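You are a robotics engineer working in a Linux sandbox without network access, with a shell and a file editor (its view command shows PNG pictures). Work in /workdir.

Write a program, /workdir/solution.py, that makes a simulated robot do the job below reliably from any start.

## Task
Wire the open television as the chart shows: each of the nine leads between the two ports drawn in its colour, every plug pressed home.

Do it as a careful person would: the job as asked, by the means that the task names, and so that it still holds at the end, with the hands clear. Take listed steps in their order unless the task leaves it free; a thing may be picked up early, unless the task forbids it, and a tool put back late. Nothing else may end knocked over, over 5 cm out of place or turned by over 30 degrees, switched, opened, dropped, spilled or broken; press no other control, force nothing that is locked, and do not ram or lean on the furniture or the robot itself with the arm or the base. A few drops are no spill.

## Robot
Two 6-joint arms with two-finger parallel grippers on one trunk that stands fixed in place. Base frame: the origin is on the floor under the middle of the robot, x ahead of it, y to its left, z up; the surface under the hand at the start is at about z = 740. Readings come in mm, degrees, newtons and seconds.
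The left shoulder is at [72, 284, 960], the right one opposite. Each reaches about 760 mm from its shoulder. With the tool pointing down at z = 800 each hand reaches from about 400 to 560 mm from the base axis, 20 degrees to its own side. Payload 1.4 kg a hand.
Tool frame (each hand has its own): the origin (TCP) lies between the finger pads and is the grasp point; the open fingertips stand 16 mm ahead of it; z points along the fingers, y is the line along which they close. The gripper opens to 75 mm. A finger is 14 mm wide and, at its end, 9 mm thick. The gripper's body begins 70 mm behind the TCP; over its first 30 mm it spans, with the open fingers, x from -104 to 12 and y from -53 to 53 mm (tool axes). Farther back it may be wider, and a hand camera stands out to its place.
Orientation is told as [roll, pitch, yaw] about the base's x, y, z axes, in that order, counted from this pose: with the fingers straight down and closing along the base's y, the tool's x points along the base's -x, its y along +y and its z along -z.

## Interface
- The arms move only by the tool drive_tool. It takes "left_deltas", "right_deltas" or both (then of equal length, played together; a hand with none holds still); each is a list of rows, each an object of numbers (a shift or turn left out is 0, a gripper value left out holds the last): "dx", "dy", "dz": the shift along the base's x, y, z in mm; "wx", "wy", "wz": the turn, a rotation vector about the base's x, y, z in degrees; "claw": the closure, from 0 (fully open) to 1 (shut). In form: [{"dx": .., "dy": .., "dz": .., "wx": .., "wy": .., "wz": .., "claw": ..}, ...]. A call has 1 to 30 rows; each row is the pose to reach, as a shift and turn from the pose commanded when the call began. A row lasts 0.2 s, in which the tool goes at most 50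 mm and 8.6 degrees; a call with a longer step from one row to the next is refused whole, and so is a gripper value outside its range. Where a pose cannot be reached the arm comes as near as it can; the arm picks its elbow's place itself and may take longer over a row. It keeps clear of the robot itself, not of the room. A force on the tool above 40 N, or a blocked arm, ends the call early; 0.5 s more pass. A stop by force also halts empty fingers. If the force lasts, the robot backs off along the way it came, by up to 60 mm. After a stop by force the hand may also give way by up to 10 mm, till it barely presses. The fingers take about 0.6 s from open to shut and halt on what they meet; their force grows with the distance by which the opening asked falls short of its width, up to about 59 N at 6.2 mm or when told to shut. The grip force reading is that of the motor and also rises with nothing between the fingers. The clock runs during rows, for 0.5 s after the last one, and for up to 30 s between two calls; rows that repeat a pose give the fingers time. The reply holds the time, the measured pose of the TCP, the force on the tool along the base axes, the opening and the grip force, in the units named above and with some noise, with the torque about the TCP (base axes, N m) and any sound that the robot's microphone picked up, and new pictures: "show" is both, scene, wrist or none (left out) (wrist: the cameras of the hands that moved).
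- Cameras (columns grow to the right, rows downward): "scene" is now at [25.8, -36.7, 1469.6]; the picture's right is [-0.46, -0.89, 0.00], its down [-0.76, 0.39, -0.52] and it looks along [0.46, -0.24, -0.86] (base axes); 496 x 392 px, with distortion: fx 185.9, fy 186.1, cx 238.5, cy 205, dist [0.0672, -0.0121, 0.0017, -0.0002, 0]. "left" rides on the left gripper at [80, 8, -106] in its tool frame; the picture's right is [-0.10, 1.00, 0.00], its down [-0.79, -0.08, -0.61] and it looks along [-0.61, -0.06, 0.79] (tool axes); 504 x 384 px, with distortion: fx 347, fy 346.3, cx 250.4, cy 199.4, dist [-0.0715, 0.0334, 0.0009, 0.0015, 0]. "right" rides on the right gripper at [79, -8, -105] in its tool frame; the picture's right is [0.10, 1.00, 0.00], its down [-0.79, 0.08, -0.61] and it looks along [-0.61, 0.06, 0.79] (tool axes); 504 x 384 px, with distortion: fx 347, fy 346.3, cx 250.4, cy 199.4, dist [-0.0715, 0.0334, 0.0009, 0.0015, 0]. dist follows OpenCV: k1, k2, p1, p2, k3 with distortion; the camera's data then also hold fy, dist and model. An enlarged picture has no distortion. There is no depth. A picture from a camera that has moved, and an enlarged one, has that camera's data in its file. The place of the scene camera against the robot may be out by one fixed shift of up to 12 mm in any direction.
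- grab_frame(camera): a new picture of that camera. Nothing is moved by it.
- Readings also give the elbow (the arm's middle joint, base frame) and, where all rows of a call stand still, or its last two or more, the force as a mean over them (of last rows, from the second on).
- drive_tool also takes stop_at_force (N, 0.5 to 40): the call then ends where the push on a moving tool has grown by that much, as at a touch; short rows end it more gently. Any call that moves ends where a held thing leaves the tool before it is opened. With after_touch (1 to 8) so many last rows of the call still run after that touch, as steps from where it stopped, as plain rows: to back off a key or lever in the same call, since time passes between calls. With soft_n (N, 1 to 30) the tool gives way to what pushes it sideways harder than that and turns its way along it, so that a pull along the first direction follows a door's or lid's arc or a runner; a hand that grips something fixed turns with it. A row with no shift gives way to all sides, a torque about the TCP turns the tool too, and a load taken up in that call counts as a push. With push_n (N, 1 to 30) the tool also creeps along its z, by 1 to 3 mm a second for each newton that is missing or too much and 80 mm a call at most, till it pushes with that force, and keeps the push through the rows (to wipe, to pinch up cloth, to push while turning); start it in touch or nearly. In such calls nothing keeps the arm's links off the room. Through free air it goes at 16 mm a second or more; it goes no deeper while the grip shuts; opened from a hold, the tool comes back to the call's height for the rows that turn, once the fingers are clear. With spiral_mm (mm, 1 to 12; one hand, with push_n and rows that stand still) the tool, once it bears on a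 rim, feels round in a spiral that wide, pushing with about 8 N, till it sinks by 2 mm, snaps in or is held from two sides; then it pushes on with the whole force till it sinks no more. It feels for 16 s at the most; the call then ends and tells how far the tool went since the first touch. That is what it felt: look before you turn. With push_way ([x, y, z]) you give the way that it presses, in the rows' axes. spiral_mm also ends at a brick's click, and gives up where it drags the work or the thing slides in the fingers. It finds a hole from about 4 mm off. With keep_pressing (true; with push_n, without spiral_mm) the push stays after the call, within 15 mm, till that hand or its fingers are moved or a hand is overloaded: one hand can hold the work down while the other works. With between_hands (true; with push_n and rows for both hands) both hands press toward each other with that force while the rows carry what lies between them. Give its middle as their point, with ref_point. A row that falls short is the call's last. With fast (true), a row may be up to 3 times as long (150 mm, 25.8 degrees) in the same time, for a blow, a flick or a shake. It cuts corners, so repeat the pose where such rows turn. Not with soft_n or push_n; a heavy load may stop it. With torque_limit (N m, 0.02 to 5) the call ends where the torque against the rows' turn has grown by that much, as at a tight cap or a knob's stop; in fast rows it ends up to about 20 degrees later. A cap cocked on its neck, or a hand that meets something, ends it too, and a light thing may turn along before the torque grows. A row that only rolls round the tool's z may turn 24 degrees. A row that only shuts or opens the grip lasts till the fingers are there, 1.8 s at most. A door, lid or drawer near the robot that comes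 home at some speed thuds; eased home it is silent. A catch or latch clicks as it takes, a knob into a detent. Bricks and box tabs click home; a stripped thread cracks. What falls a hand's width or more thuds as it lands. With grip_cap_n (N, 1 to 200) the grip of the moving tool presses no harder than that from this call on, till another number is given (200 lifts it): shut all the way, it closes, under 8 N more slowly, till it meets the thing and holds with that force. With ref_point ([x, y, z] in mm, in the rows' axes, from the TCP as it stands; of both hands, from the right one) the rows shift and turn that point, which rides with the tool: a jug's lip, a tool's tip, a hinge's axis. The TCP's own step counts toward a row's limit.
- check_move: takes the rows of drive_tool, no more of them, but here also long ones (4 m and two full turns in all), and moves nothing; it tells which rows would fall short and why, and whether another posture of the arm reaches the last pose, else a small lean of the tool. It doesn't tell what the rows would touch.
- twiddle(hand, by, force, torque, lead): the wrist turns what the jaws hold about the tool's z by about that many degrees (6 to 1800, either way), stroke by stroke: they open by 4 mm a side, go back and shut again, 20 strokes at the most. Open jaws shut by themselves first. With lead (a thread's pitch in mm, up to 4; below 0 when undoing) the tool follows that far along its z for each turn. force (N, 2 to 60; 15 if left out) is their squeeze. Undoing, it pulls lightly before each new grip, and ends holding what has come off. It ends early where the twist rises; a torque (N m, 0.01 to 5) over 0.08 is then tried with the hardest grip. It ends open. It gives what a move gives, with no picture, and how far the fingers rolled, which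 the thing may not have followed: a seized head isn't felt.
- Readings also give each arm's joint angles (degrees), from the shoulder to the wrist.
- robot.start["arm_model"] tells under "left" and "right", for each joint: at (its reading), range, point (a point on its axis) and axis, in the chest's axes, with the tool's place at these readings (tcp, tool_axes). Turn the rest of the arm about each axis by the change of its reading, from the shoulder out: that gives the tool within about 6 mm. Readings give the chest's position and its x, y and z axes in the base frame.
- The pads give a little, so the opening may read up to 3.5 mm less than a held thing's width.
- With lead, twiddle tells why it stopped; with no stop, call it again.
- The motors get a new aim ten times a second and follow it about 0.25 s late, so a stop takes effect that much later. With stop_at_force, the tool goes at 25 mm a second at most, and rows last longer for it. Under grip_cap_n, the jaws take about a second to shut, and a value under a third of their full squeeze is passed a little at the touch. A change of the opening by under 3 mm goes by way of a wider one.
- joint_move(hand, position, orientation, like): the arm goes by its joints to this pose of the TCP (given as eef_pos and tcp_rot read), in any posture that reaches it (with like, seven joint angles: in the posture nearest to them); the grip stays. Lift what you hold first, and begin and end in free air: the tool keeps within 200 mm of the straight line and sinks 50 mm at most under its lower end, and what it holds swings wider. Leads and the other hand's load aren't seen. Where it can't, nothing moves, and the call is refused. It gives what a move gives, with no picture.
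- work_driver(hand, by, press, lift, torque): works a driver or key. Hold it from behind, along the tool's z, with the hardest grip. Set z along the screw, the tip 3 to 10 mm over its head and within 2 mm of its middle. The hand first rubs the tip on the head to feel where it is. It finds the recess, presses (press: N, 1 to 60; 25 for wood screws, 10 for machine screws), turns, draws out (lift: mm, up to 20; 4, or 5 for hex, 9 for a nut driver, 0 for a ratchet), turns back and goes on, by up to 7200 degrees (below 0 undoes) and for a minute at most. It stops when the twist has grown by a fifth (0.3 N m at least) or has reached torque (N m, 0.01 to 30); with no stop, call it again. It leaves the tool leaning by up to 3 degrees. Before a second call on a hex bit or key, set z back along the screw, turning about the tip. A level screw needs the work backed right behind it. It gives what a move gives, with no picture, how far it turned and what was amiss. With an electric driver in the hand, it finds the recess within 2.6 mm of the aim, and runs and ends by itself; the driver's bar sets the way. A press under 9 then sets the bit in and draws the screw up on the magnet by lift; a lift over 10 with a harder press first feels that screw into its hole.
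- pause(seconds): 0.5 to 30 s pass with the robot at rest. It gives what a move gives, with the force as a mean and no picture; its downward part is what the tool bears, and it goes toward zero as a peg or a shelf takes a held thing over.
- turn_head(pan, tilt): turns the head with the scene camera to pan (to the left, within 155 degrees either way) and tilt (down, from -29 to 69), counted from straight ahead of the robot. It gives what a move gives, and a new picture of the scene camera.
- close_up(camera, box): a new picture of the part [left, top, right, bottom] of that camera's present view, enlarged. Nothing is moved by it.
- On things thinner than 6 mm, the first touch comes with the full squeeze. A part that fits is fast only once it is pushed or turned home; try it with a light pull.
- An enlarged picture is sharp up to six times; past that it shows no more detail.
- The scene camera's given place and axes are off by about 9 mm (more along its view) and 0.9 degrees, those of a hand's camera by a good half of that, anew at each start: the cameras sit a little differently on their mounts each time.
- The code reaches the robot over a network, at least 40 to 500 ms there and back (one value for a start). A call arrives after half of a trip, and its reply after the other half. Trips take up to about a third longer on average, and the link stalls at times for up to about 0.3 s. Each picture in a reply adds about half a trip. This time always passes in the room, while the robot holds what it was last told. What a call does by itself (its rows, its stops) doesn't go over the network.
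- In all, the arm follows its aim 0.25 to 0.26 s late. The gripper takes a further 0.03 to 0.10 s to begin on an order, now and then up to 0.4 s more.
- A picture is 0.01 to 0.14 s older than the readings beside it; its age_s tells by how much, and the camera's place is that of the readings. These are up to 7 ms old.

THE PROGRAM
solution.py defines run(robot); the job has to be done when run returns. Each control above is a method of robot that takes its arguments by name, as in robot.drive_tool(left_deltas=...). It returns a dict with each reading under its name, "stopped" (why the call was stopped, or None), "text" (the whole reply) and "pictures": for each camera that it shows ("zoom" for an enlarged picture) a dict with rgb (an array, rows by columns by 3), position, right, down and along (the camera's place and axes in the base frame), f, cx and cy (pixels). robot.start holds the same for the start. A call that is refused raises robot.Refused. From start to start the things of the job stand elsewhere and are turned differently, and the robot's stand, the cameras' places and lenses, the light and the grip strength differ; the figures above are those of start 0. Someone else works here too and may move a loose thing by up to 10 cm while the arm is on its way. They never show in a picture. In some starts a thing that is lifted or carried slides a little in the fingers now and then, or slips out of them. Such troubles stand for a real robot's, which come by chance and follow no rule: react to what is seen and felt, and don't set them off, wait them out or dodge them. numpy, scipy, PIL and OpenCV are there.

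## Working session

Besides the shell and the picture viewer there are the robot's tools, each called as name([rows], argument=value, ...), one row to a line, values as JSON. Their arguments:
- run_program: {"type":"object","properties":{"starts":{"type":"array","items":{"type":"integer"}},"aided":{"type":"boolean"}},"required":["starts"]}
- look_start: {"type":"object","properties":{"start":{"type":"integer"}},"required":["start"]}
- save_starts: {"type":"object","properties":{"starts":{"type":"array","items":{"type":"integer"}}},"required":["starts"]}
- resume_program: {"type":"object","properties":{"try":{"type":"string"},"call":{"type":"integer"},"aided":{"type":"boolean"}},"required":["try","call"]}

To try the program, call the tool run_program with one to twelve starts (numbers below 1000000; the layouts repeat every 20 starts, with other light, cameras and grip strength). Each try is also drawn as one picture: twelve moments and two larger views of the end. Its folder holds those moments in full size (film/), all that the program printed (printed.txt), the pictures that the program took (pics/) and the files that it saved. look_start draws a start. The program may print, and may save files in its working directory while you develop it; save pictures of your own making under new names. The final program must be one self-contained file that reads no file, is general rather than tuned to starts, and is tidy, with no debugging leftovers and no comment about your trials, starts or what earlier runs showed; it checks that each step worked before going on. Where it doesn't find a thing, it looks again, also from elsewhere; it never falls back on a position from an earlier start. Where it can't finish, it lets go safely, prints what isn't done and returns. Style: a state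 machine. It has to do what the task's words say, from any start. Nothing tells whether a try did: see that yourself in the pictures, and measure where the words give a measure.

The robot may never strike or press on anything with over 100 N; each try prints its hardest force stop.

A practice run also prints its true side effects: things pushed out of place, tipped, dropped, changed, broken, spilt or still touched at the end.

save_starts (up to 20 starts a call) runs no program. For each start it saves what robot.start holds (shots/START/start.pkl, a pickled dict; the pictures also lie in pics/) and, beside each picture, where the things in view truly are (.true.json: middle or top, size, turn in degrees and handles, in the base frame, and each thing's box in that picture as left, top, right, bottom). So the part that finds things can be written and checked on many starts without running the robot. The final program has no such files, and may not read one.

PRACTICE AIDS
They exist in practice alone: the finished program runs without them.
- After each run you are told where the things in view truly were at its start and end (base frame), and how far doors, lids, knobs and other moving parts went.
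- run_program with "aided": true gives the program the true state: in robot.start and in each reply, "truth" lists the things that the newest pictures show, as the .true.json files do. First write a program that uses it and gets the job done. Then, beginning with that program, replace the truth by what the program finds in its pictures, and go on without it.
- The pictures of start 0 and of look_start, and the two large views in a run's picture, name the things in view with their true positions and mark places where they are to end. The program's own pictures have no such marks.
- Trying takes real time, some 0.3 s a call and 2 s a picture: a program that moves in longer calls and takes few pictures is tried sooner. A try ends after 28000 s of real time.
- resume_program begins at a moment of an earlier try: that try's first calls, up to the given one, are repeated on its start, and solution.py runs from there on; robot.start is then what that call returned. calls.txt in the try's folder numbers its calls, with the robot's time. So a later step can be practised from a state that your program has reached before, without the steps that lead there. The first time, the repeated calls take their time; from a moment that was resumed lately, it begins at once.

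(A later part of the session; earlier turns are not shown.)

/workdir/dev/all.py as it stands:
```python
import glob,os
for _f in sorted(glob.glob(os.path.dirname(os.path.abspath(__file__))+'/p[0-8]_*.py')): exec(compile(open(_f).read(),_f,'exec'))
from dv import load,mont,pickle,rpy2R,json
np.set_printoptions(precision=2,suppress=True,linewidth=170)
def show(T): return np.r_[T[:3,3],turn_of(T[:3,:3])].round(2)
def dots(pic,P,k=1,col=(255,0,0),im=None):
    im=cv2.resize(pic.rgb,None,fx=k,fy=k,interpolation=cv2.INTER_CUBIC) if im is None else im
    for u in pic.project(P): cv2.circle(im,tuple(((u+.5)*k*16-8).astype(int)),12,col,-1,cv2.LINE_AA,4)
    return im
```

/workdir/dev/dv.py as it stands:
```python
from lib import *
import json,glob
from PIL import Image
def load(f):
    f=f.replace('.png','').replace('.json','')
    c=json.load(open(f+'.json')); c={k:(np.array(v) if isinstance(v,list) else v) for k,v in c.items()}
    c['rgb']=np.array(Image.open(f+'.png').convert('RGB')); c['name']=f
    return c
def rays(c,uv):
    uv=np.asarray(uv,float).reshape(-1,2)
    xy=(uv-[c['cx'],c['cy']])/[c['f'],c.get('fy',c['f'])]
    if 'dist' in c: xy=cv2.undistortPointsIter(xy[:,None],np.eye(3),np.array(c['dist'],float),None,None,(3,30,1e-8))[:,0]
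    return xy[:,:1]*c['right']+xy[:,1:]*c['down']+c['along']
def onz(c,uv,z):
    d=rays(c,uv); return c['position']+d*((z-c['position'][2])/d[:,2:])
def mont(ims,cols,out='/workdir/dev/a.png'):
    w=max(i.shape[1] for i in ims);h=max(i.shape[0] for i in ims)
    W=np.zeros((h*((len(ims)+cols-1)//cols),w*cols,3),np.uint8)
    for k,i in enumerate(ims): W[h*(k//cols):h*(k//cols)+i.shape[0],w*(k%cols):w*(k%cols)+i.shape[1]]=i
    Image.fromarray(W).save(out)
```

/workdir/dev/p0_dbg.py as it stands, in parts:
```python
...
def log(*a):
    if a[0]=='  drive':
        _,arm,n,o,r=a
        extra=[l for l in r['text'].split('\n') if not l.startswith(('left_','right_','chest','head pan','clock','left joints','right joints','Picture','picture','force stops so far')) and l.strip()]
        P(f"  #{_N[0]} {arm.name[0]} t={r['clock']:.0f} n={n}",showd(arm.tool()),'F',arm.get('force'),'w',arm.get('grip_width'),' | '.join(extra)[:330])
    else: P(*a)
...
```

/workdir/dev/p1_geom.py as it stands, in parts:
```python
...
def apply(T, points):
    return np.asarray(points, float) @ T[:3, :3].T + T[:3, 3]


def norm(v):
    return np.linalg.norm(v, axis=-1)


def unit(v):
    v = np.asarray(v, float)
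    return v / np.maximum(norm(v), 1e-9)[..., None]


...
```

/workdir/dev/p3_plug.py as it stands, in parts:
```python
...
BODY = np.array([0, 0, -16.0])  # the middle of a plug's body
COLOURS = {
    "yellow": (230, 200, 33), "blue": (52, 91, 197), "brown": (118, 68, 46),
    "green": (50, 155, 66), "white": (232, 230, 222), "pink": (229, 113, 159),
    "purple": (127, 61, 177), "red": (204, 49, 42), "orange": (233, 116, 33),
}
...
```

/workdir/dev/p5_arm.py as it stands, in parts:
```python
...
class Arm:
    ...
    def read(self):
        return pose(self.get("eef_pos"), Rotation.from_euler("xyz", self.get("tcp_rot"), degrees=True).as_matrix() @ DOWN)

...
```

```bash
cd /workdir/dev; cat p5_arm.py p0_dbg.py p8_dbg.py; cat mk.sh e37.py e36.py kv.py; ls /workdir; ls /workdir/tries 2>/dev/null | tail -5
```

```text
# ---------------------------------------------------------------- moving and looking

DEAD_BAND = np.array([0.25, -0.45, 0.45, -0.35, 0.32, 0.32])  # how far friction holds each joint off its aim
STIFFNESS = np.array([1.4, 1.4, 1.4, 0.175, 0.175, 0.175])  # of the joints, in N m a degree
FELL_SHORT = re.compile(r"(\w+) hand out of reach.*?row (\d+).*?short by ([\d.]+) mm and ([\d.]+) deg")
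PARKED = {"left": [100, 580, 1000], "right": [100, -600, 1000]}
BALL = unit(lattice(*[[-1, 0, 1]] * 3))
SHAKE = np.array([2.6, -2.3, 2.0, -1.7, 1.4, -1.1, 0.8, -0.5, 0.2, 0])


class Setback(Exception):
    """A step that didn't work."""


def box_round(pic, points, most=6.0):
    """The part of a picture, in its proportions, that holds these points."""
    uv = pic.project(points)
    low, high = uv.min(0), uv.max(0)
    half = pic.size / 2 * np.clip(((high - low) / pic.size).max(), 1 / most, 1)
    centre = np.clip((low + high) / 2, half, pic.size - half)
    return np.r_[centre - half, centre + half]


class Rig:
    """The robot, its latest readings, and the pose of its base in the set's frame."""

    def __init__(self, robot):
        self.robot, self.reply, self.base = robot, robot.start, np.eye(4)
        self.camera = Picture(self.reply["pictures"]["scene"])
        self.left, self.right = Arm(self, "left"), Arm(self, "right")
        self.sounds = Counter()

    def call(self, control, **arguments):
        try:
            reply = getattr(self.robot, control)(**arguments)
        except self.robot.Refused as refusal:
            raise Setback(f"{control} was refused ({refusal})") from refusal
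        if "clock" in reply:
            self.reply = reply
        for sounds in re.findall(r"heard:(.*)", reply["text"]):
            self.sounds.update(re.findall(r"\w+", sounds))
        return reply

    def picture(self, camera, box=None):
        """A new picture, enlarged if a box is given, with its camera as the robot reads it."""
        if box is None:
            return Picture(self.call("grab_frame", camera=camera)["pictures"][camera])
        return Picture(self.call("close_up", camera=camera, box=[int(round(v)) for v in box])["pictures"]["zoom"])

    def turn_head(self, pan, tilt):
        self.camera = Picture(self.call("turn_head", pan=pan, tilt=tilt)["pictures"]["scene"])

    def look(self, points=None):
        """A picture of the head's camera in the set's frame, enlarged round the points if any are given."""
        pic = self.picture("scene", None if points is None else box_round(self.camera, apply(inv(self.base), points)))
        pic.T = self.base @ pic.T
        return pic

    def hide_arms(self, pic):
        for arm in (self.left, self.right):
            for *centre, radius in limbs(arm.name, arm.read()):
                pic.hide(apply(self.base, centre + radius * BALL))

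    def tracks(self, goals, pace):
        """For each arm the rows that lead through its poses, in step with the other's and so many mm long at most."""
        tracks = {arm: [arm.aim] for arm in goals}
        for poses in zip(*goals.values()):
            legs = [arm.between(tracks[arm][-1], arm.as_read(T)) for arm, T in zip(goals, poses)]
            steps = [inv(leg(k)) @ leg(k + 0.1) for leg in legs for k in np.arange(10) / 10]
            count = int(10 * max(max(norm(T[:3, 3]) / pace, norm(turn_of(T[:3, :3])) / 7.5) for T in steps)) + 1
            for arm, leg in zip(goals, legs):
                tracks[arm] += [leg(k / count) for k in range(1, count + 1)]
        return {arm: track[1:] for arm, track in tracks.items()}

    def follow(self, tracks, opening=None, **options):
        """Commands one row for each pose, given as the arm reads it."""
        for first in range(0, max(map(len, tracks.values())), 30):
            batches = {arm: track[first:first + 30] for arm, track in tracks.items()}
            rows = {f"{arm.name}_deltas": arm.rows(batch, opening) for arm, batch in batches.items()}
            reply = self.call("drive_tool", **rows, **options)
            short = FELL_SHORT.search(reply["text"])
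            for arm, batch in batches.items():
                before, arm.aim = [arm.aim, *batch][:int(short[2]) + 1 if short else None][-2:]
                if reply["stopped"]:
                    arm.aim = arm.read()
                elif short and short[1] == arm.name and "would meet" in reply["text"]:
                    arm.aim = blend(arm.aim, before, min(float(short[3]) / (norm((arm.aim - before)[:3, 3]) + 0.1), 1))
                elif short and short[1] == arm.name and (float(short[3]) > 5 or float(short[4]) > 3):
                    arm.aim = arm.read()
                log("  drive", arm, len(batch), None, reply)
            if reply["stopped"]:
                raise Setback(f"a move was stopped ({reply['stopped']})")
            if short and any(norm((arm.aim - track[-1])[:3, 3]) > 25 for arm, track in tracks.items()):
                raise Setback("a pose was out of reach")
            if short:
                return

    def move(self, goals, pace=40.0):
        self.follow(self.tracks(goals, pace))


class Arm:
    """One arm. Its poses are in the set's frame: the readings, corrected by what its camera saw last."""

    def __init__(self, rig, name):
        self.rig, self.name = rig, name
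        self.shift, self.tilt = np.zeros(3), np.eye(3)
        self.aim = self.read()
        self.held = None  # the pose of the plug between the fingers, in the tool frame
        self.camera = Picture(rig.reply["pictures"][name])
        self.told_mount = inv(self.read()) @ self.camera.T
        self.mount, self.mount_share = find_mount(self.camera, self.read(), self.get("grip_width"))

    def get(self, reading):
        return np.array(self.rig.reply[f"{self.name}_{reading}"], float)

    def read(self):
        return pose(self.get("eef_pos"), Rotation.from_euler("xyz", self.get("tcp_rot"), degrees=True).as_matrix() @ DOWN)

    def corrected(self, read):
        return self.rig.base @ pose(read[:3, 3] + self.shift, self.tilt @ read[:3, :3])

    def as_read(self, T):
        T = inv(self.rig.base) @ T
        return pose(T[:3, 3] - self.shift, self.tilt.T @ T[:3, :3])

    def tool(self):
        return self.corrected(self.read())

    def plug(self):
        return self.tool() @ self.held

    def holds(self):
        return self.held is not None and self.get("grip_width") > 5

    def look(self, points=None):
        """A picture of the hand's camera, enlarged round the points if any are given, with the hand masked."""
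        self.camera.T = self.tool() @ self.mount
        pic = self.rig.picture(self.name, None if points is None else box_round(self.camera, points))
        tool = self.corrected(pic.T @ inv(self.told_mount))
        pic.T = tool @ self.mount
        for side in (-1, 1):
            pic.hide(apply(tool, finger(side, self.get("grip_width"))), int(pic.f[0] / 170))
        pic.hide(apply(tool, PALM))
        return pic

    def correct(self, motion):
        """Takes it that the tool's true pose is this motion of the one believed so far."""
        true, read = inv(self.rig.base) @ motion @ self.tool(), self.read()
        self.shift, self.tilt = true[:3, 3] - read[:3, 3], true[:3, :3] @ read[:3, :3].T

    def sight_set(self, near=False):
        """Corrects the readings by a picture of the set; `near` if they were so corrected close by. Tells whether it fitted."""
        pic = self.look()
        if self.held is not None:
            pic.hide(apply(self.plug(), plug_parts(18)[0]), 2)
        as_read, spread = self.tool() @ inv(self.rig.base @ self.read()), leeway((20, 20, 15), (4, 4, 5))
        guesses = [(np.eye(4), 0)] * near + [(np.eye(4), 20)]
        guesses += [(lifted(T, height), 90) for height in (0, 22, -22) for T in (np.eye(4), as_read)]
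        best, most = None, 0.55
        for guess, reach in guesses:
            T, share = locate_set(pic, guess, reach, spread)
            if reach > 20:
                T, share = locate_set(pic, T, 0, spread)
            log("sight", self.name, reach, show(inv(self.tool()) @ inv(T) @ self.tool()), round(share, 2))
            if share > most:
                best, most = T, share
                if share > 0.7 or norm((inv(T) @ self.tool() - self.tool())[:3, 3]) < (15 if near else 25):
                    break
        if best is not None:
            self.correct(inv(best))
        return best is not None

    def room(self, T):
        """How well the arm reaches a pose: below zero it is too near a joint's end or the robot's own body."""
        T = self.as_read(T)
        return min(joint_margin(self.name, T) - 4, (clearance(self.name, T) - 10) / 2)

    def eased(self, T):
        """The pose, leant away from the arm's foot or toward it as little as it takes to be within reach."""
        out = unit((T[:3, 3] - apply(self.rig.base, [60, 300 * SIDES[self.name], 0])) * [1, 1, 0])
        leant = [pose(T[:3, 3], turn(a * np.cross(out, UP)) @ T[:3, :3]) for a in sorted(range(-30, 61, 5), key=abs)]
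        return max(leant, key=lambda T: min(self.room(T), 3))

    def pressing(self, T, point, force):
        """The aim with which a point of the tool, resting at the pose T, presses straight down with a force."""
        q = joints_for(self.name, self.as_read(T))
        if q is None:
            return lifted(T, -2 * force)
        drops = [apply(self.corrected(pose_at(self.name, q + d)), point)[2] - apply(T, point)[2] for d in 0.01 * np.eye(6)]
        return self.corrected(pose_at(self.name, q - np.degrees(drops) * force / 10 / STIFFNESS))

    def rows(self, track, opening):
        steps = [np.r_[T[:3, 3] - self.aim[:3, 3], turn_of(T[:3, :3] @ self.aim[:3, :3].T)] for T in track]
        rows = [dict(zip(("dx", "dy", "dz", "wx", "wy", "wz"), map(float, step))) for step in steps]
        if opening is not None:
            rows[0]["claw"] = 1 - float(opening) / OPENING
        return rows

    def follow(self, track, opening=None):
        self.rig.follow({self: track}, opening)

    def between(self, start, goal):
        """The way from one pose as read to another with all joints turning evenly, as a function of 0 to 1."""
        a, b = joints_for(self.name, start), joints_for(self.name, goal)
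        if a is None or b is None:
            return lambda k: blend(start, goal, k)
        b = np.clip(b, JOINT_LOW + 1, JOINT_HIGH - 1)
        return lambda k: pose_at(self.name, (1 - k) * a + k * b)

    def track(self, goals, pace):
        return self.rig.tracks({self: goals}, pace)[self]

    def move(self, *goals, pace=40.0, opening=None):
        self.follow(self.track(goals, pace), opening)

    def shaken(self, read, strength):
        q = joints_for(self.name, read)
        return read if q is None else pose_at(self.name, q + strength * DEAD_BAND)

    def shake_to(self, goal, pace=20.0, opening=None):
        """Goes to a pose and works the joints' friction off by a dying shake."""
        track = self.track([goal], pace)
        self.follow(track + [self.shaken(track[-1], s) for s in SHAKE], opening)

    def settle(self, goal, tolerance=1.0, tries=3, pace=20.0, opening=None):
        """Goes to a pose in free air, and learns by how much the arm hangs off its aim there."""
        for _ in range(tries):
            self.shake_to(goal, pace, opening)
            miss = self.read()[:3, 3] - self.aim[:3, 3]
            self.aim = pose(miss * (1 if norm(miss) > 2.5 else 0.5)) @ self.aim
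            spin = turn_of(self.read()[:3, :3] @ self.aim[:3, :3].T)
            self.aim[:3, :3] = turn(spin * (1 if norm(spin) > 1 else 0.5)) @ self.aim[:3, :3]
            if norm(miss) < tolerance:
                break

    def wiggle(self, poses):
        """Goes slowly through the poses, shaking the joints so that their friction doesn't lead the tool astray."""
        track = [self.as_read(T) for T in poses]
        self.follow([self.shaken(T, (-1) ** k) for k, T in enumerate(track)] + track[-1:])

    def grip(self, opening, **options):
        self.rig.follow({self: [self.aim]}, opening, **options)
        return float(self.get("grip_width"))

    def parked(self):
        return norm(self.get("eef_pos") - PARKED[self.name]) < 50

    def park(self):
        """Goes to the side, where the arm is in the way neither of the other nor of the head's camera."""
        if not self.parked():
            self.aim = self.read()
            try:
                self.move(self.corrected(pose(PARKED[self.name], DOWN)))
            except Setback:
                self.rig.call("joint_move", hand=self.name, position=PARKED[self.name], orientation=[0, 0, 0])
                self.aim = self.read()
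import numpy as np,pickle
np.set_printoptions(precision=1,suppress=True,linewidth=200)
def show(T): return np.r_[T[:3,3],turn_of(T[:3,:3])].round(1)
def showd(T): return np.r_[T[:3,3],turn_of(T[:3,:3]@DOWN)].round(1)
_LOG=None;_N=[0];_TRUTH=[[]]
def P(*a):
    global _LOG
    if _LOG is None: _LOG=open('log.txt','w')
    print(*[round(float(v),2) if isinstance(v,(float,np.floating)) else v for v in a],file=_LOG,flush=True)
def log(*a):
    if a[0]=='  drive':
        _,arm,n,o,r=a
        extra=[l for l in r['text'].split('\n') if not l.startswith(('left_','right_','chest','head pan','clock','left joints','right joints','Picture','picture','force stops so far')) and l.strip()]
        P(f"  #{_N[0]} {arm.name[0]} t={r['clock']:.0f} n={n}",showd(arm.tool()),'F',arm.get('force'),'w',arm.get('grip_width'),' | '.join(extra)[:330])
    else: P(*a)
def trs(col): return [(np.round(t['centre'],1).tolist(),t['yaw'],t.get('tilt')) for t in _TRUTH[0] if t['name']==col+' plug']
def near_truth(arm,col):
    ts=trs(col);p=arm.read()[:3,3]
    return min(ts,key=lambda t:norm(t[0]-p)) if ts else None
def dbg_truth(rig,lead,tag): P('  truth',tag,trs(lead.colour))
def dbg_keep(arm,pic,tag,lead,T,share,guess=None,socket=None):
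    t=near_truth(arm,lead.colour);tool=arm.tool()
    import cv2
    pickle.dump(dict(n=_N[0],tag=tag,col=lead.colour,w=lead.width,P=T,share=share,guess=guess,socket=socket,T=pic.T,tool=tool,mount=arm.mount,held=arm.held,base=arm.rig.base,truth=t,opening=float(arm.get('grip_width')),f=pic.f,c=pic.c,mask=cv2.imencode('.png',pic.mask)[1],jpg=cv2.imencode('.jpg',pic.rgb,[cv2.IMWRITE_JPEG_QUALITY,96,cv2.IMWRITE_JPEG_SAMPLING_FACTOR,cv2.IMWRITE_JPEG_SAMPLING_FACTOR_444])[1]),open(f'k{_N[0]:04d}{tag}.pkl','wb'))
    if tag=='held': W=tool@T;P('  held',_N[0],'a',angle_of(T),'grip',apply(T,GRIP_POINT),'moved',show(inv(guess)@T)[:3],'sh',share,'tilt',np.degrees(np.arccos(-W[2,2])),'true',t and t[2])
    elif tag=='slot': P('  slot',_N[0],T[:3,3],'sh',share)
    else: P('  '+tag,_N[0],T[:3,3],'tilt',np.degrees(np.arccos(-T[2,2])),'hd',heading(T[:3,2]),'moved',None if guess is None else show(inv(guess)@T),'sh',share,'true',t and t[2])
def dbg_look(arm,tag,lead,socket):
    pic=arm.look(np.vstack([mouth(socket)+lattice([-9,9],[-13,13],[0]),round_plug(arm.plug(),3)]));dbg_keep(arm,pic,tag,lead,arm.plug(),0,None,socket)
def dbg_over(rig): rig.look(lattice([-40,250],[-250,340],[0]))
ONLY=None
def dbg_choose(job):
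    global _SEED
    _SEED=int(job.rig.robot.start['pictures']['scene']['rgb'].astype(int).sum())
    if ONLY:
        for l in job.leads: l.setbacks=0 if l.colour in ONLY(_SEED) else 99
    P('base',show(inv(job.rig.base)),'mounts',job.left.mount_share,job.right.mount_share,[l.colour for l in job.leads if not l.setbacks])
def dbg_seated(arm,lead):
    if arm.name=='left' and lead.seated and norm(arm.tool()[:3,3]-mouth(lead.seated[-1]))<70:
        socket=lead.seated[-1];G=seated_plug(socket);pic=arm.look(round_plug(G,8))
        dbg_keep(arm,pic,'seated',lead,G,0,None,socket)
def dbg_stands(job,pic):
    P('stands',_N[0],dict(job.rig.sounds),' '.join(f"{l.colour[:3]}{s}{'*' if s in l.seated else ''}={stands_in(pic,l,s):.2f}" for l in job.leads for s in l.sockets))
    pickle.dump(dict(T=pic.T,f=pic.f,c=pic.c,n=_N[0],seated={l.colour:list(l.seated) for l in job.leads}),open(f's{_N[0]:04d}.pkl','wb'))
_NOTE=[None]
def dbg_note(x=None):
    if x is not None: _NOTE[0]=np.array(x)
    return _NOTE[0]
def dbg_skip(lead): return lead.setbacks>=99
def dbg_tray(job): P('  tray truth',[(t['name'][:3],t['centre']) for t in _TRUTH[0] if t['name'].endswith('lead')][:3])
def dbg_hang(left,right,lead,tag):
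    rig=left.rig;c=(left.tool()[:3,3]+right.tool()[:3,3])/2
    if tag!='free':
        left.look()
    P('  hang',tag,_N[0],'R',apply(inv(rig.base),right.tool()[:3,3]),'L',apply(inv(rig.base),left.tool()[:3,3]),trs(lead.colour))
_call=Rig.call
def call(self,control,**k):
    _N[0]+=1;r=_call(self,control,**k)
    if 'truth' in r: _TRUTH[0]=r['truth']
    return r
Rig.call=call
#!/bin/bash
cd /workdir/dev; cat p[0-8]_*.py "$@" > ../solution.py; python -c "import ast;ast.parse(open('../solution.py').read())"

_call2=Rig.call
def call2(self,control,**k):
    if self.reply['clock']>2700: print('time cap');raise KeyboardInterrupt
    return _call2(self,control,**k)
Rig.call=call2
def run(robot):
    try: Job(robot).run()
    except KeyboardInterrupt: pass

def ONLY(seed):
    return [('pink',),('orange',),('white',),('red',),('blue',),('purple',),('yellow',),('orange',),('purple',)][seed//3%9]
_call2=Rig.call
def call2(self,control,**k):
    if self.reply['clock']>640: print('time cap');raise KeyboardInterrupt
    return _call2(self,control,**k)
Rig.call=call2
def run(robot):
    try: Job(robot).run()
    except KeyboardInterrupt: pass
_let_go=let_go;_DONE=set()
def let_go(arm):
    if not arm.rig.right.holds() and 'pop' not in _DONE:
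        _DONE.add('pop');P('TEST pop');arm.move(lifted(arm.tool(),15),lifted(arm.tool(),35),pace=5);arm.move(pose([25,-15,-10])@arm.tool(),pace=8)
    _let_go(arm)
# kv.py RUN s:n ... -> a.png with fit outline
import sys,glob
from all import *
def loadk(run,s,n,tag=''):
    f=[f for f in sorted(glob.glob(f"/workdir/runs/{run}_start{s}/k*{tag}*.pkl")) if int(f.split("/k")[-1][:4])<=int(n)+1][-1];k=pickle.load(open(f,"rb"))
    rgb=cv2.imdecode(k['jpg'],1)
    pic=Picture(dict(rgb=rgb,position=k['T'][:3,3],right=k['T'][:3,0],down=k['T'][:3,1],along=k['T'][:3,2],f=k['f'][0],fy=k['f'][1],cx=k['c'][0],cy=k['c'][1]))
    pic.mask=cv2.imdecode(k['mask'],0)
    lead=Lead(k['col'],[0,1]);lead.width=k['w']
    return k,pic,lead
def sheet(ims,cols=4,w=378,h=288,out='a.png'):
    S=np.zeros(((len(ims)+cols-1)//cols*h,cols*w,3),np.uint8)
    for i,(im,t) in enumerate(ims):
        im=cv2.resize(im,(w,h),interpolation=cv2.INTER_AREA);cv2.putText(im,t,(4,16),0,.5,(255,255,0),1,cv2.LINE_AA);S[i//cols*h:i//cols*h+h,i%cols*w:i%cols*w+w]=im
    cv2.imwrite(out,S[...,::-1])
def draw(pic,T,lead,col=(255,0,0),im=None):
    im=pic.rgb.copy() if im is None else im
    uv=pic.project(apply(T,plug_edges(pic,T,lead)[:,:3]))
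    for u,ok in zip(uv,pic.shows(uv)): cv2.circle(im,tuple((u*16).astype(int)),26,col if ok else (0,255,255),-1,cv2.LINE_AA,4)
    return im
if __name__=='__main__':
    ims=[]
    for a in sys.argv[2:]:
        s,n,*tag=a.split(':');k,pic,lead=loadk(sys.argv[1],s,n,*tag)
        T=k['guess'] if k['tag']=='slot' else k['P']
        ims.append((draw(pic,T,lead),f"{a} {k['tag']} {k['share']:.2f}"))
    sheet(ims)
dev
pics
runs
shots
solution.py
start0
```

```bash
cd /workdir/dev; cat sm.py tk.py seg.sh; python sm.py 056 | cut -c1-900
```

```text
import glob,re,sys,collections
T=collections.defaultdict(list)
for d in sorted(glob.glob(f'/workdir/runs/{sys.argv[1]}_start*')):
    s=d.split('start')[-1];o=[];last=None;n=0;col=None
    for l in open(d+'/log.txt'):
        m=re.match(r'  #(\d+)',l)
        if m: n=int(m[1])
        if l.startswith('STATE'):
            _,st,col,t=l.split();t=float(t)
            if last: T[last[0]].append(t-last[1])
            last=st,t
        if l.startswith('drawn'): o.append('d'+l.split()[1].split('.')[0])
        if l.startswith('SEATED'): o.append(col[:3]+l.split()[2])
        if 'MISS' in l: o.append('m')
        if l.startswith('SETBACK'):
            w=l.split();o.append(f"[{col[:3]} {w[1]} #{n} {' '.join(w[2:]).replace('its plug ','').replace('the fingers ','')[:26]}]")
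    print(s,' '.join(o))
print({k:(len(v),round(sorted(v)[len(v)//2]),round(sum(v))) for k,v in T.items()})
import glob,re,pickle
from all import *
out=[]
for d in sorted(glob.glob('/workdir/runs/05[234]_start*')):
    L=open(d+'/log.txt').read().split('STATE ');prev=''
    for i,seg in enumerate(L):
        if seg.startswith('take '):
            ns=re.findall(r'  close (\d+)',seg);ok='SETBACK' not in seg;again=any(x.startswith(('straighten','retake','resume')) for x in L[max(i-3,0):i])
            r=[]
            for n in ns:
                k=pickle.load(open(f'{d}/k{int(n):04d}close.pkl','rb'));T=k['P']
                r.append([np.degrees(np.arctan2(T[1,2],-T[2,2])),np.degrees(np.arcsin(T[0,2])),(heading(T[:3,1]))%180-90,T[0,3],T[1,3],k['share']])
            if r: out.append((d[-11:],ok,again,np.array(r)))
good=[r for _,ok,a,r in out if ok and not a]
for nm,idx in(('first',0),('last',-1)):
    A=np.array([r[idx] for r in good]);print(nm,len(A));print(np.percentile(A,[0,3,50,97,100],axis=0).round(2))
for d,ok,a,r in out:
    if not ok or a: print(d,ok,a,r[0].round(1),r[-1].round(1),len(r))
#!/bin/bash
# seg.sh run start from to [all]
awk -v a=$3 -v b=$4 '/^  #/{n=substr($1,2)+0} n>=a&&n<=b' ../runs/$1_start$2/log.txt | { [ -n "$5" ] && cat || grep -v "^  #"; } | sed 's/true None//; s/\[ */[/g; s/ *\]/]/g;s/moved None //' | tr -s ' ' | cut -c1-${W:-140}; echo
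80 d0 d28 d38 m pin14 m pin17 bro3 m bro7 whi10 m whi9 blu13 blu16 red2 red6 pur12 pur15 yel1 yel5 ora8 ora11 m m gre0 gre4
82 d0 d37 pin14 pin17 bro3 bro7 whi10 [whi hand_over #299 isn't where it should be] whi9 blu13 blu16 red2 red6 pur12 pur15 [yel take #670 isn't where it should be] [yel take #680 isn't where it should be] m yel1 yel5 ora8 ora11 gre0 gre4
83 d0 d35 d48 pin14 m pin17 m bro3 bro7 whi10 whi9 blu13 blu16 red2 red6 pur12 m pur15 yel1 [yel hand_over #760 missed its plug] yel5 ora8 ora11 gre0 m gre4
84 d0 d28 d48 m pin14 pin17 bro3 m bro7 [whi take #300 isn't where it should be] m whi10 [whi hand_over #369 missed its plug] whi9 m blu13 blu16 red2 m red6 m m pur12 pur15 yel1 m yel5 m ora8 m ora11 m m gre0 gre4
85 d0 d22 d29 d38 m pin14 pin17 bro3 bro7 m whi10 whi9 blu13 blu16 m red2 red6 m pur12 pur15 yel1 yel5 ora8 ora11 gre0 gre4
87 d0 d39 m pin14 pin17 bro3 bro7 m whi10 [whi hand_over #322 missed its plug] whi9 blu13 blu16 red2 m red6 pur12 pur15 yel1 m yel5 ora8 ora11 m gre0 gre4
89 d0 d32 d44 pin14 m pin17 m bro3 [bro hand_over #237 isn't where it should be] bro7 [whi take #316 isn't where it should be] [whi take #329 isn't where it should be] [whi take #354 a move was stopped (stoppe] [whi take #374 isn't where it should be] [whi take #394 doesn't stand upright] [whi take #414 isn't where it should be] [whi take #437 doesn't stand upright] [whi take #457 isn't where it should be] blu13 blu16 m m m red2 red6 pur12 pur15 m yel1 yel5 m ora8 ora11 m gre0 m gre4
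91 d0 d34 d43 pin14 m m pin17 bro3 bro7 whi10 [whi hand_over #331 isn't where it should be] m whi9 [blu insert #434 didn't go in] [blu take #452 isn't where it should be] [blu take #469 isn't where it should be] [blu take #486 isn't where it should be] [blu take #503 isn't where it should be] [blu take #520 isn't where it should be] [blu take #537 isn't where it should be] [blu take #554 isn't where it should be] [red take #592 isn't where it should be] [red take #602 isn't where it should be] red2 red6 m pur12 [pur insert #795 a move was stopped (stoppe] pur15 [yel pick #869 missed its tongue] [yel pick #893 a move was stopped (stoppe] yel1 m m m m m m m m [yel insert #1065 didn't go in] m yel5 ora8 m ora11 gre0 gre4
92 d0 d34 d46 pin14 pin17 bro3 [bro hand_over #220 missed its plug] m bro7 m whi10 [whi hand_over #349 isn't where it should be] whi9 blu13 blu16 red2 red6 m pur12 pur15 m yel1 yel5 ora8 ora11 m gre0 gre4
94 d0 d37 m pin14 m pin17 bro3 bro7 m whi10 [whi hand_over #345 missed its plug] m whi9 blu13 blu16 red2 red6 pur12 pur15 yel1 m yel5 m m m ora8 ora11 gre0 gre4
98 d0 d25 d45 pin14 m pin17 bro3 bro7 m whi10 [whi hand_over #350 missed its plug] [whi hand_over #369 missed its plug] m m m m m m m m [whi insert #503 didn't go in] [whi hand_over #540 missed its plug] [whi hand_over #550 isn't where it should be] [whi hand_over #570 missed its plug] [whi hand_over #589 isn't where it should be] m whi9 blu13 blu16 red2 red6 pur12 pur15 m yel1 m yel5 [ora pick #1090 missed its tongue] ora8 [ora hand_over #1173 missed its plug] ora11 gre0 [gre hand_over #1294 missed its plug] m gre4
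99 d0 d32 d40 pin14 pin17 [bro take #175 doesn't stand upright] [bro take #185 isn't where it should be] m bro3 m m m bro7 m whi10 [whi hand_over #401 missed its plug] whi9 [blu take #481 missed its plug] blu13 blu16 m m m m m m m m m [red insert #711 didn't go in] [red take #734 isn't where it should be] [red take #755 isn't where it should be] [red take #778 isn't where it should be] [red take #803 missed its plug] [red take #823 isn't where it should be] [red take #851 missed its plug] [red take #871 isn't where it should be] m pur12 pur15 yel1 yel5 m ora8 ora11 [gre take #1222 doesn't stand upright] [gre take #1238 doesn't stand upright] m gre0 gre4
{'survey': (12, 10, 124), 'draw_tray': (34, 48, 1175), 'choose': (123, 6, 848), 'find': (111, 2, 278), 'pick': (111, 37, 4072), 'stand': (132, 12, 1608), 'take': (139, 34, 4734), 'carry': (107, 10, 1080), 'insert': (215, 31, 7865), 'hand_over': (126, 27, 3411), 'carry_on': (108, 12, 1359), 'recover': (58, 4, 269), 'resume': (52, 0, 209), 'give_up': (3, 14, 41), 'give': (3, 37, 110)}
```

```bash
cd /workdir/dev; W=170 ./seg.sh 056 82 285 330; W=170 ./seg.sh 056 84 355 400;  W=170 ./seg.sh 056 87 305 345; python kv.py 056 82:297:close 82:299:close 84:364:close 84:366:close 84:368:close 87:317:close 87:319:close 87:321:close 91:329:close 91:331:close 92:347:close 92:349:close
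```

```text
 land [0.4 -1.3 0.6]
 land [0.4 -0.5 0.6]
 press 3 -1.37 4
 press 14.0 -9.64 5
SEATED white 10
STATE hand_over white 605.0
 held 293 a -106.51 grip [18.1 0.1 19.6] moved [-0.1 -0.2 1.6] sh 0.48 tilt 83.3 true 67
meeting [-75. -45. 0. 0. 100. 95. 7.]
sight right 20 [-5.7 5.7 0.4 -1.7 -1.2 -0.9] 0.84
 close 300 [168.4 85.1 106.1] tilt 45.99 hd -75.11 moved [-6.9 13.9 -13.3 0.5 0. -0.4] sh 0.4 true 29
SETBACK hand_over its plug isn't where it should be
STATE recover white 620.1
STATE resume white 623.8
STATE hand_over white 623.8
 held 304 a -89.32 grip [20.5 0.3 15.2] moved [0.4 0.1 -1.8] sh 0.84 tilt 28.86 true 29
meeting [-75. -25. 0. 0. 120. 95. 7.]
sight right 20 [1.5 0.3 -0.5 -0.1 0.3 0.1] 0.8
 close 311 [154.1 53.8 94.7] tilt 24.35 hd -77.84 moved [-3.3 -1.6 2.3 0.9 0.5 -0.8] sh 0.78 true 25
 close 313 [154.3 54.3 94.5] tilt 24.66 hd -76.83 moved [0.4 0.3 0. -0.4 -0.3 0.3] sh 0.72 true 25
 close 315 [154.9 54.7 94.] tilt 24.9 hd -76.84 moved [0.4 0.7 0.3 0. -0.2 0.] sh 0.72 true 25
 close 317 [154.6 54.6 93.8] tilt 25.05 hd -77.03 moved [0. -0.3 0.2 0.1 -0.1 -0.1] sh 0.79 true 25
 held 319 a 20.25 grip [1.2 0.2 11.7] moved [-0.1 0.1 0.5] sh 0.9 tilt 25.59 true 25
STATE carry_on white 646.0
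STATE insert white 658.0
sight left 20 [-0.1 0.4 -2.7 -0. -0.1 -0.1] 0.75
sight left 0 [-0.4 0.5 0.4 -0.1 0. -0.1] 0.74
 held 329 a 22.29 grip [0.9 0.2 11.4] moved [0.5 0. -0.4] sh 0.81 tilt 2.0 true 1
 lean 0 39.89

sight right 20 [-1.5 2.2 2.7 0.5 -0.6 -0.] 0.85
 close 361 [152.3 77.3 95.4] tilt 35.29 hd -76.06 moved [12.5 0.4 -13.9 0.3 0.4 -0.3] sh 0.72 true 30
 close 363 [152.2 77.5 94.4] tilt 35.55 hd -75.52 moved [0.7 0. 0.7 -0.3 -0.3 0.4] sh 0.65 true 30
 close 365 [152.6 76.5 93.5] tilt 36.14 hd -75.68 moved [-0.3 0.1 1.4 0.1 -0.6 0.1] sh 0.6 true 30
 close 368 [152.6 75.6 92.9] tilt 36.7 hd -75.82 moved [-0.4 -0.2 1. 0.1 -0.6 0.2] sh 0.58 true 30
SETBACK hand_over the fingers missed its plug
STATE recover white 745.6
STATE resume white 749.1
STATE hand_over white 749.1
 held 373 a -88.01 grip [20.4 0.4 16.6] moved [0.6 0.2 -0.7] sh 0.8 tilt 27.59 true 30
meeting [-60. -35. 0. 0. 100. 95. 7.]
sight right 20 [0.9 0. -0.1 0.2 -0.4 -0.1] 0.85
 close 380 [174.2 83.5 93.4] tilt 35.54 hd -58.87 moved [-2.1 -1. 3.3 -0.6 -0.1 0.8] sh 0.81 true 38
 close 382 [173.5 81.8 93.4] tilt 35.57 hd -59.34 moved [-1. -1.5 0.7 0.3 -0. -0.3] sh 0.73 true 38
 close 384 [174.6 82.7 93.6] tilt 35.26 hd -59.52 moved [0.1 1.5 -0.3 0.1 0.3 -0.1] sh 0.63 true 38
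 close 387 [173.9 82. 94.] tilt 35.33 hd -59.82 moved [-0.4 -0.9 -0.1 0.2 -0.1 0.] sh 0.56 true 38
 held 389 a 17.81 grip [1.4 0.1 11.] moved [-0.3 0.1 0.2] sh 0.87 tilt 38.5 true 38
STATE carry_on white 775.1
STATE insert white 787.0
sight left 20 [0.6 -0.4 -0.6 0.1 0. -0.] 0.73
sight left 0 [-0.3 0.5 -0.1 0. 0. -0.] 0.73
 held 399 a 19.97 grip [1.1 0.1 10.7] moved [0.5 -0. -0.5] sh 0.72 tilt 1.99 true 1
 lean 0 16.42
 held 401 a 20.05 grip [1.1 0.1 10.7] moved [0. -0. 0.] sh 0.69 tilt 0.06 true 2
 slot 401 [0.2 0.2 0.2] sh 1.0

STATE hand_over white 683.2
 held 308 a -94.19 grip [19.9 -0.2 16.4] moved [1.5 -0. 1.2] sh 0.65 tilt 72.77 true 68
meeting [-75. -35. 0. 0. 100. 95. 7.]
sight right 20 [7.8 -6. 9.3 0.4 -1.5 0.2] 0.85
 close 314 [142. 98.5 102.2] tilt 36.51 hd -73.0 moved [5.7 4.4 -10.6 -1.6 0.2 1.4] sh 0.63 true 31
 close 316 [141.6 99.8 103.2] tilt 36.56 hd -72.99 moved [0.5 0. -1.6 -0. -0.1 -0.2] sh 0.62 true 31
 close 318 [141.4 99.9 103.5] tilt 36.49 hd -72.95 moved [-0.1 -0.2 -0.3 -0. 0.1 0.] sh 0.58 true 31
 close 321 [140.4 101.1 103.6] tilt 36.12 hd -73.12 moved [1.1 -0.6 -1. 0.1 0.4 -0.1] sh 0.62 true 31
SETBACK hand_over the fingers missed its plug
STATE recover white 711.6
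STATE resume white 715.8
STATE hand_over white 715.8
 held 326 a -87.21 grip [20.8 -0.1 14.] moved [-0.2 0.2 -0.8] sh 0.84 tilt 29.66 true 31
meeting [-75. -25. 0. 0. 120. 95. 7.]
sight right 20 [-1.4 -0.2 -0.4 -0.3 -0. -0.3] 0.8
 close 333 [158.7 55. 96.3] tilt 25.61 hd -72.15 moved [-3.4 3. -1.2 -0.8 -0.3 0.5] sh 0.71 true 27
 close 335 [158.1 55. 96.9] tilt 25.65 hd -72.19 moved [-0.2 -0.6 -0.6 0. -0. -0.1] sh 0.69 true 27
 close 337 [156.4 54.5 97.1] tilt 25.8 hd -67.85 moved [-0.1 -1.7 -0.2 -1.9 0.1 1.5] sh 0.6 true 27
 close 340 [156.4 54.4 97.4] tilt 25.77 hd -68.36 moved [-0.2 -0. -0.2 0.2 -0. -0.3] sh 0.61 true 27
 held 342 a 18.77 grip [1.1 -0.1 10.9] moved [-0.8 -0.4 0.1] sh 0.87 tilt 28.02 true 27
STATE carry_on white 745.1
```

View /workdir/dev/a.png

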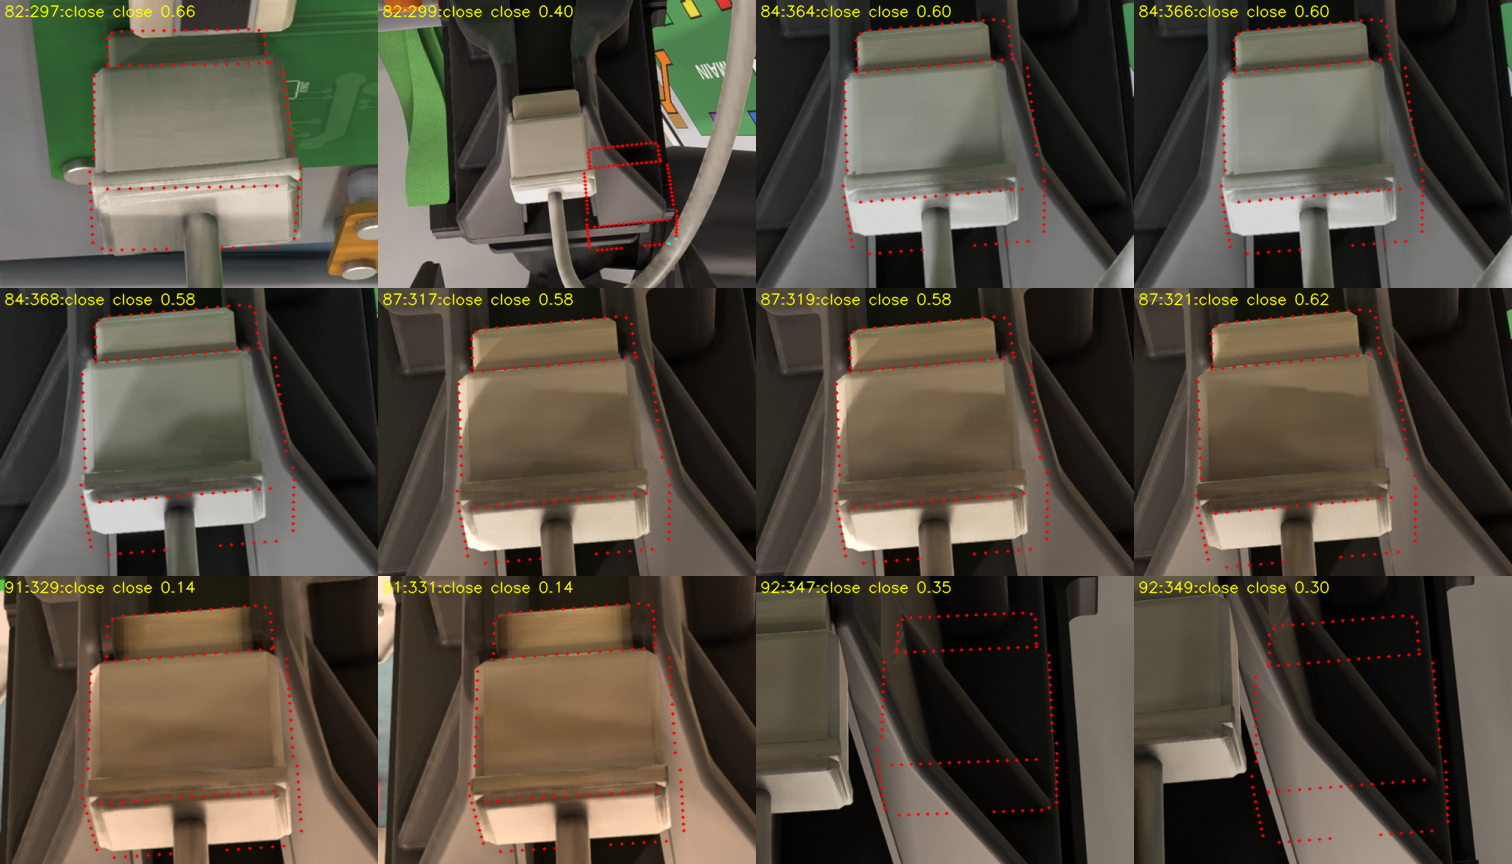

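```bash
cd /workdir/dev; cat all.py; cat > ho.py <<'E'
import glob,re,pickle
from all import *
rows=[]
for d in sorted(glob.glob('/workdir/runs/056_start*')):
    L=open(d+'/log.txt').read().split('STATE ')
    for i,seg in enumerate(L):
        if seg.startswith('hand_over '):
            ns=re.findall(r'  close (\d+)',seg);ok='SETBACK' not in seg
            if not ns: continue
            ks=[pickle.load(open(f'{d}/k{int(n):04d}close.pkl','rb')) for n in ns]
            k=ks[0];ray=unit(apply(k['guess'],BODY)-k['T'][:3,3])
            d0=apply(k['P'],BODY)-apply(k['guess'],BODY);dl=apply(ks[-1]['P'],BODY)-apply(k['guess'],BODY)
            h=re.findall(r'  held \d+ a (\S+) .*?sh (\S+) tilt (\S+) true (\S+)',seg)
            terr=np.degrees(np.arccos(-k['guess'][2,2]))-(k['truth'][2] if k['truth'] else np.nan)
            rows.append((d[-2:],k['col'],ok,int(ns[0]),d0@ray,norm(d0-ray*(d0@ray)),dl@ray,norm(dl-ray*(dl@ray)),k['share'],terr,float(h[0][0]),float(h[0][1])))
for col in COLOURS:
    A=np.array([r[4:] for r in rows if r[1]==col and r[2]]);print(col,len(A));print(np.nanpercentile(A,[0,50,100],axis=0).round(1))
for r in rows:
    if not r[2] : print(r[:4],np.round(r[4:],1))
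E
python ho.py
```

```text
import glob,os
for _f in sorted(glob.glob(os.path.dirname(os.path.abspath(__file__))+'/p[0-8]_*.py')): exec(compile(open(_f).read(),_f,'exec'))
from dv import load,mont,pickle,rpy2R,json
np.set_printoptions(precision=2,suppress=True,linewidth=170)
def show(T): return np.r_[T[:3,3],turn_of(T[:3,:3])].round(2)
def dots(pic,P,k=1,col=(255,0,0),im=None):
    im=cv2.resize(pic.rgb,None,fx=k,fy=k,interpolation=cv2.INTER_CUBIC) if im is None else im
    for u in pic.project(P): cv2.circle(im,tuple(((u+.5)*k*16-8).astype(int)),12,col,-1,cv2.LINE_AA,4)
    return im
yellow 13
[[ -10.1    1.8   -9.5    0.5    0.5   -1.6 -100.4    0.6]
 [   3.8    8.     3.8    7.1    0.7    3.4  -93.7    0.9]
 [  13.    15.8   13.7   14.6    0.9   12.9  -85.5    0.9]]
blue 11
[[ -5.7   1.4  -6.    0.8   0.7  -5.3 -94.4   0.7]
 [  1.7   4.3   2.3   4.7   0.8  -1.4 -88.9   0.8]
 [  8.4   7.9   8.1   8.2   0.9   4.  -87.5   1. ]]
brown 12
[[  -8.1    1.2  -12.     0.7    0.5   -1.1 -114.6    0.3]
 [   5.     5.2    3.3    9.4    0.6    3.   -92.8    0.8]
 [  18.7   19.6   19.1   19.3    0.7    9.7  -87.3    0.9]]
green 12
[[ -6.3   1.   -5.5   1.4   0.6  -3.1 -95.6   0.7]
 [  0.3   6.4   1.3   6.9   0.7   2.7 -91.9   0.9]
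 [ 11.8  12.1  11.6  10.6   0.9   3.4 -90.7   0.9]]
white 12
[[ -10.8    1.4   -8.1    0.8    0.5   -3.7 -106.3    0.6]
 [  -1.2    3.3   -0.8    3.8    0.7    0.1  -89.2    0.8]
 [   7.7    7.7    8.2   10.9    0.8    6.1  -84.6    1. ]]
pink 12
[[  -9.5    1.8   -5.     1.7    0.5    1.3 -102.4    0.5]
 [  -0.4    5.8    1.8    6.4    0.7    4.3  -96.6    0.8]
 [   6.9   12.1    9.    13.     0.9   49.   -92.1    0.9]]
purple 13
[[ -5.9   0.9  -2.9   1.3   0.6  -7.3 -95.    0.7]
 [  2.7   5.4   2.3   5.5   0.8   1.2 -90.3   0.9]
 [  9.6   9.6   8.7   8.3   0.9  26.  -87.4   1. ]]
red 11
[[ -7.3   1.9  -4.5   1.9   0.5   nan -99.    0.8]
 [  2.6   6.1   3.4   6.3   0.7   nan -92.    0.9]
 [  7.7  19.2   5.4  15.8   0.9   nan -87.1   0.9]]
orange 12
[[ -3.2   1.4  -4.    1.2   0.6  20.2 -94.8   0.8]
 [  3.1   5.2   2.5   6.3   0.7  20.2 -91.7   0.8]
 [ 12.   13.7  12.   14.    0.8  20.2 -83.    0.9]]
('82', 'white', False, 300) [  -4.5   20.1   -4.5   20.1    0.4   17.1 -106.5    0.5]
('83', 'yellow', False, 751) [ 13.8   6.4  15.3   4.2   0.6   3.3 -90.6   0.9]
('84', 'white', False, 361) [-18.6   1.4 -16.7   1.4   0.7   5.7 -96.1   0.8]
('87', 'white', False, 314) [-11.6   5.2 -14.7   5.3   0.6   5.6 -94.2   0.6]
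('89', 'brown', False, 238) [  6.8   2.2   6.8   2.2   0.4   2.2 -92.8   0.8]
('91', 'white', False, 326) [-10.4   6.4  -7.7   5.1   0.6   3.  -90.    0.6]
('92', 'brown', False, 213) [-13.7   2.9 -12.7   3.9   0.5   5.2 -94.9   0.9]
('92', 'white', False, 345) [ 11.3  19.6  11.2  22.6   0.4   6.8 -95.2   0.6]
('94', 'white', False, 338) [-16.4   3.6 -14.8   8.6   0.5   2.4 -91.6   0.7]
('98', 'white', False, 343) [ -9.8  24.5  -9.1  26.5   0.5   9.  -98.7   0.6]
('98', 'white', False, 361) [-13.7   4.9 -15.2   5.    0.6   4.3 -93.5   0.8]
('98', 'white', False, 531) [  10.3   19.3    8.6   23.2    0.5    1.4 -109.7    0.8]
('98', 'white', False, 551) [   6.2   28.3    6.2   28.3    0.4    2.5 -110.2    0.7]
('98', 'white', False, 562) [ -12.    17.4  -15.1   19.5    0.4    2.2 -111.     0.8]
('98', 'white', False, 581) [  24.5   24.2   22.1   29.     0.4    0.4 -109.1    0.8]
('98', 'orange', False, 1166) [-15.9   5.  -15.2   4.6   0.5   nan -94.2   0.7]
('98', 'green', False, 1287) [-16.9   7.5 -16.5   5.8   0.7   2.4 -94.    0.7]
('99', 'white', False, 394) [-18.2   2.8 -14.6   9.2   0.6   7.5 -97.8   0.6]
numpy/lib/_nanfunctions_impl.py:1617: RuntimeWarning: All-NaN slice encountered
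  return fnb._ureduce(a,
```

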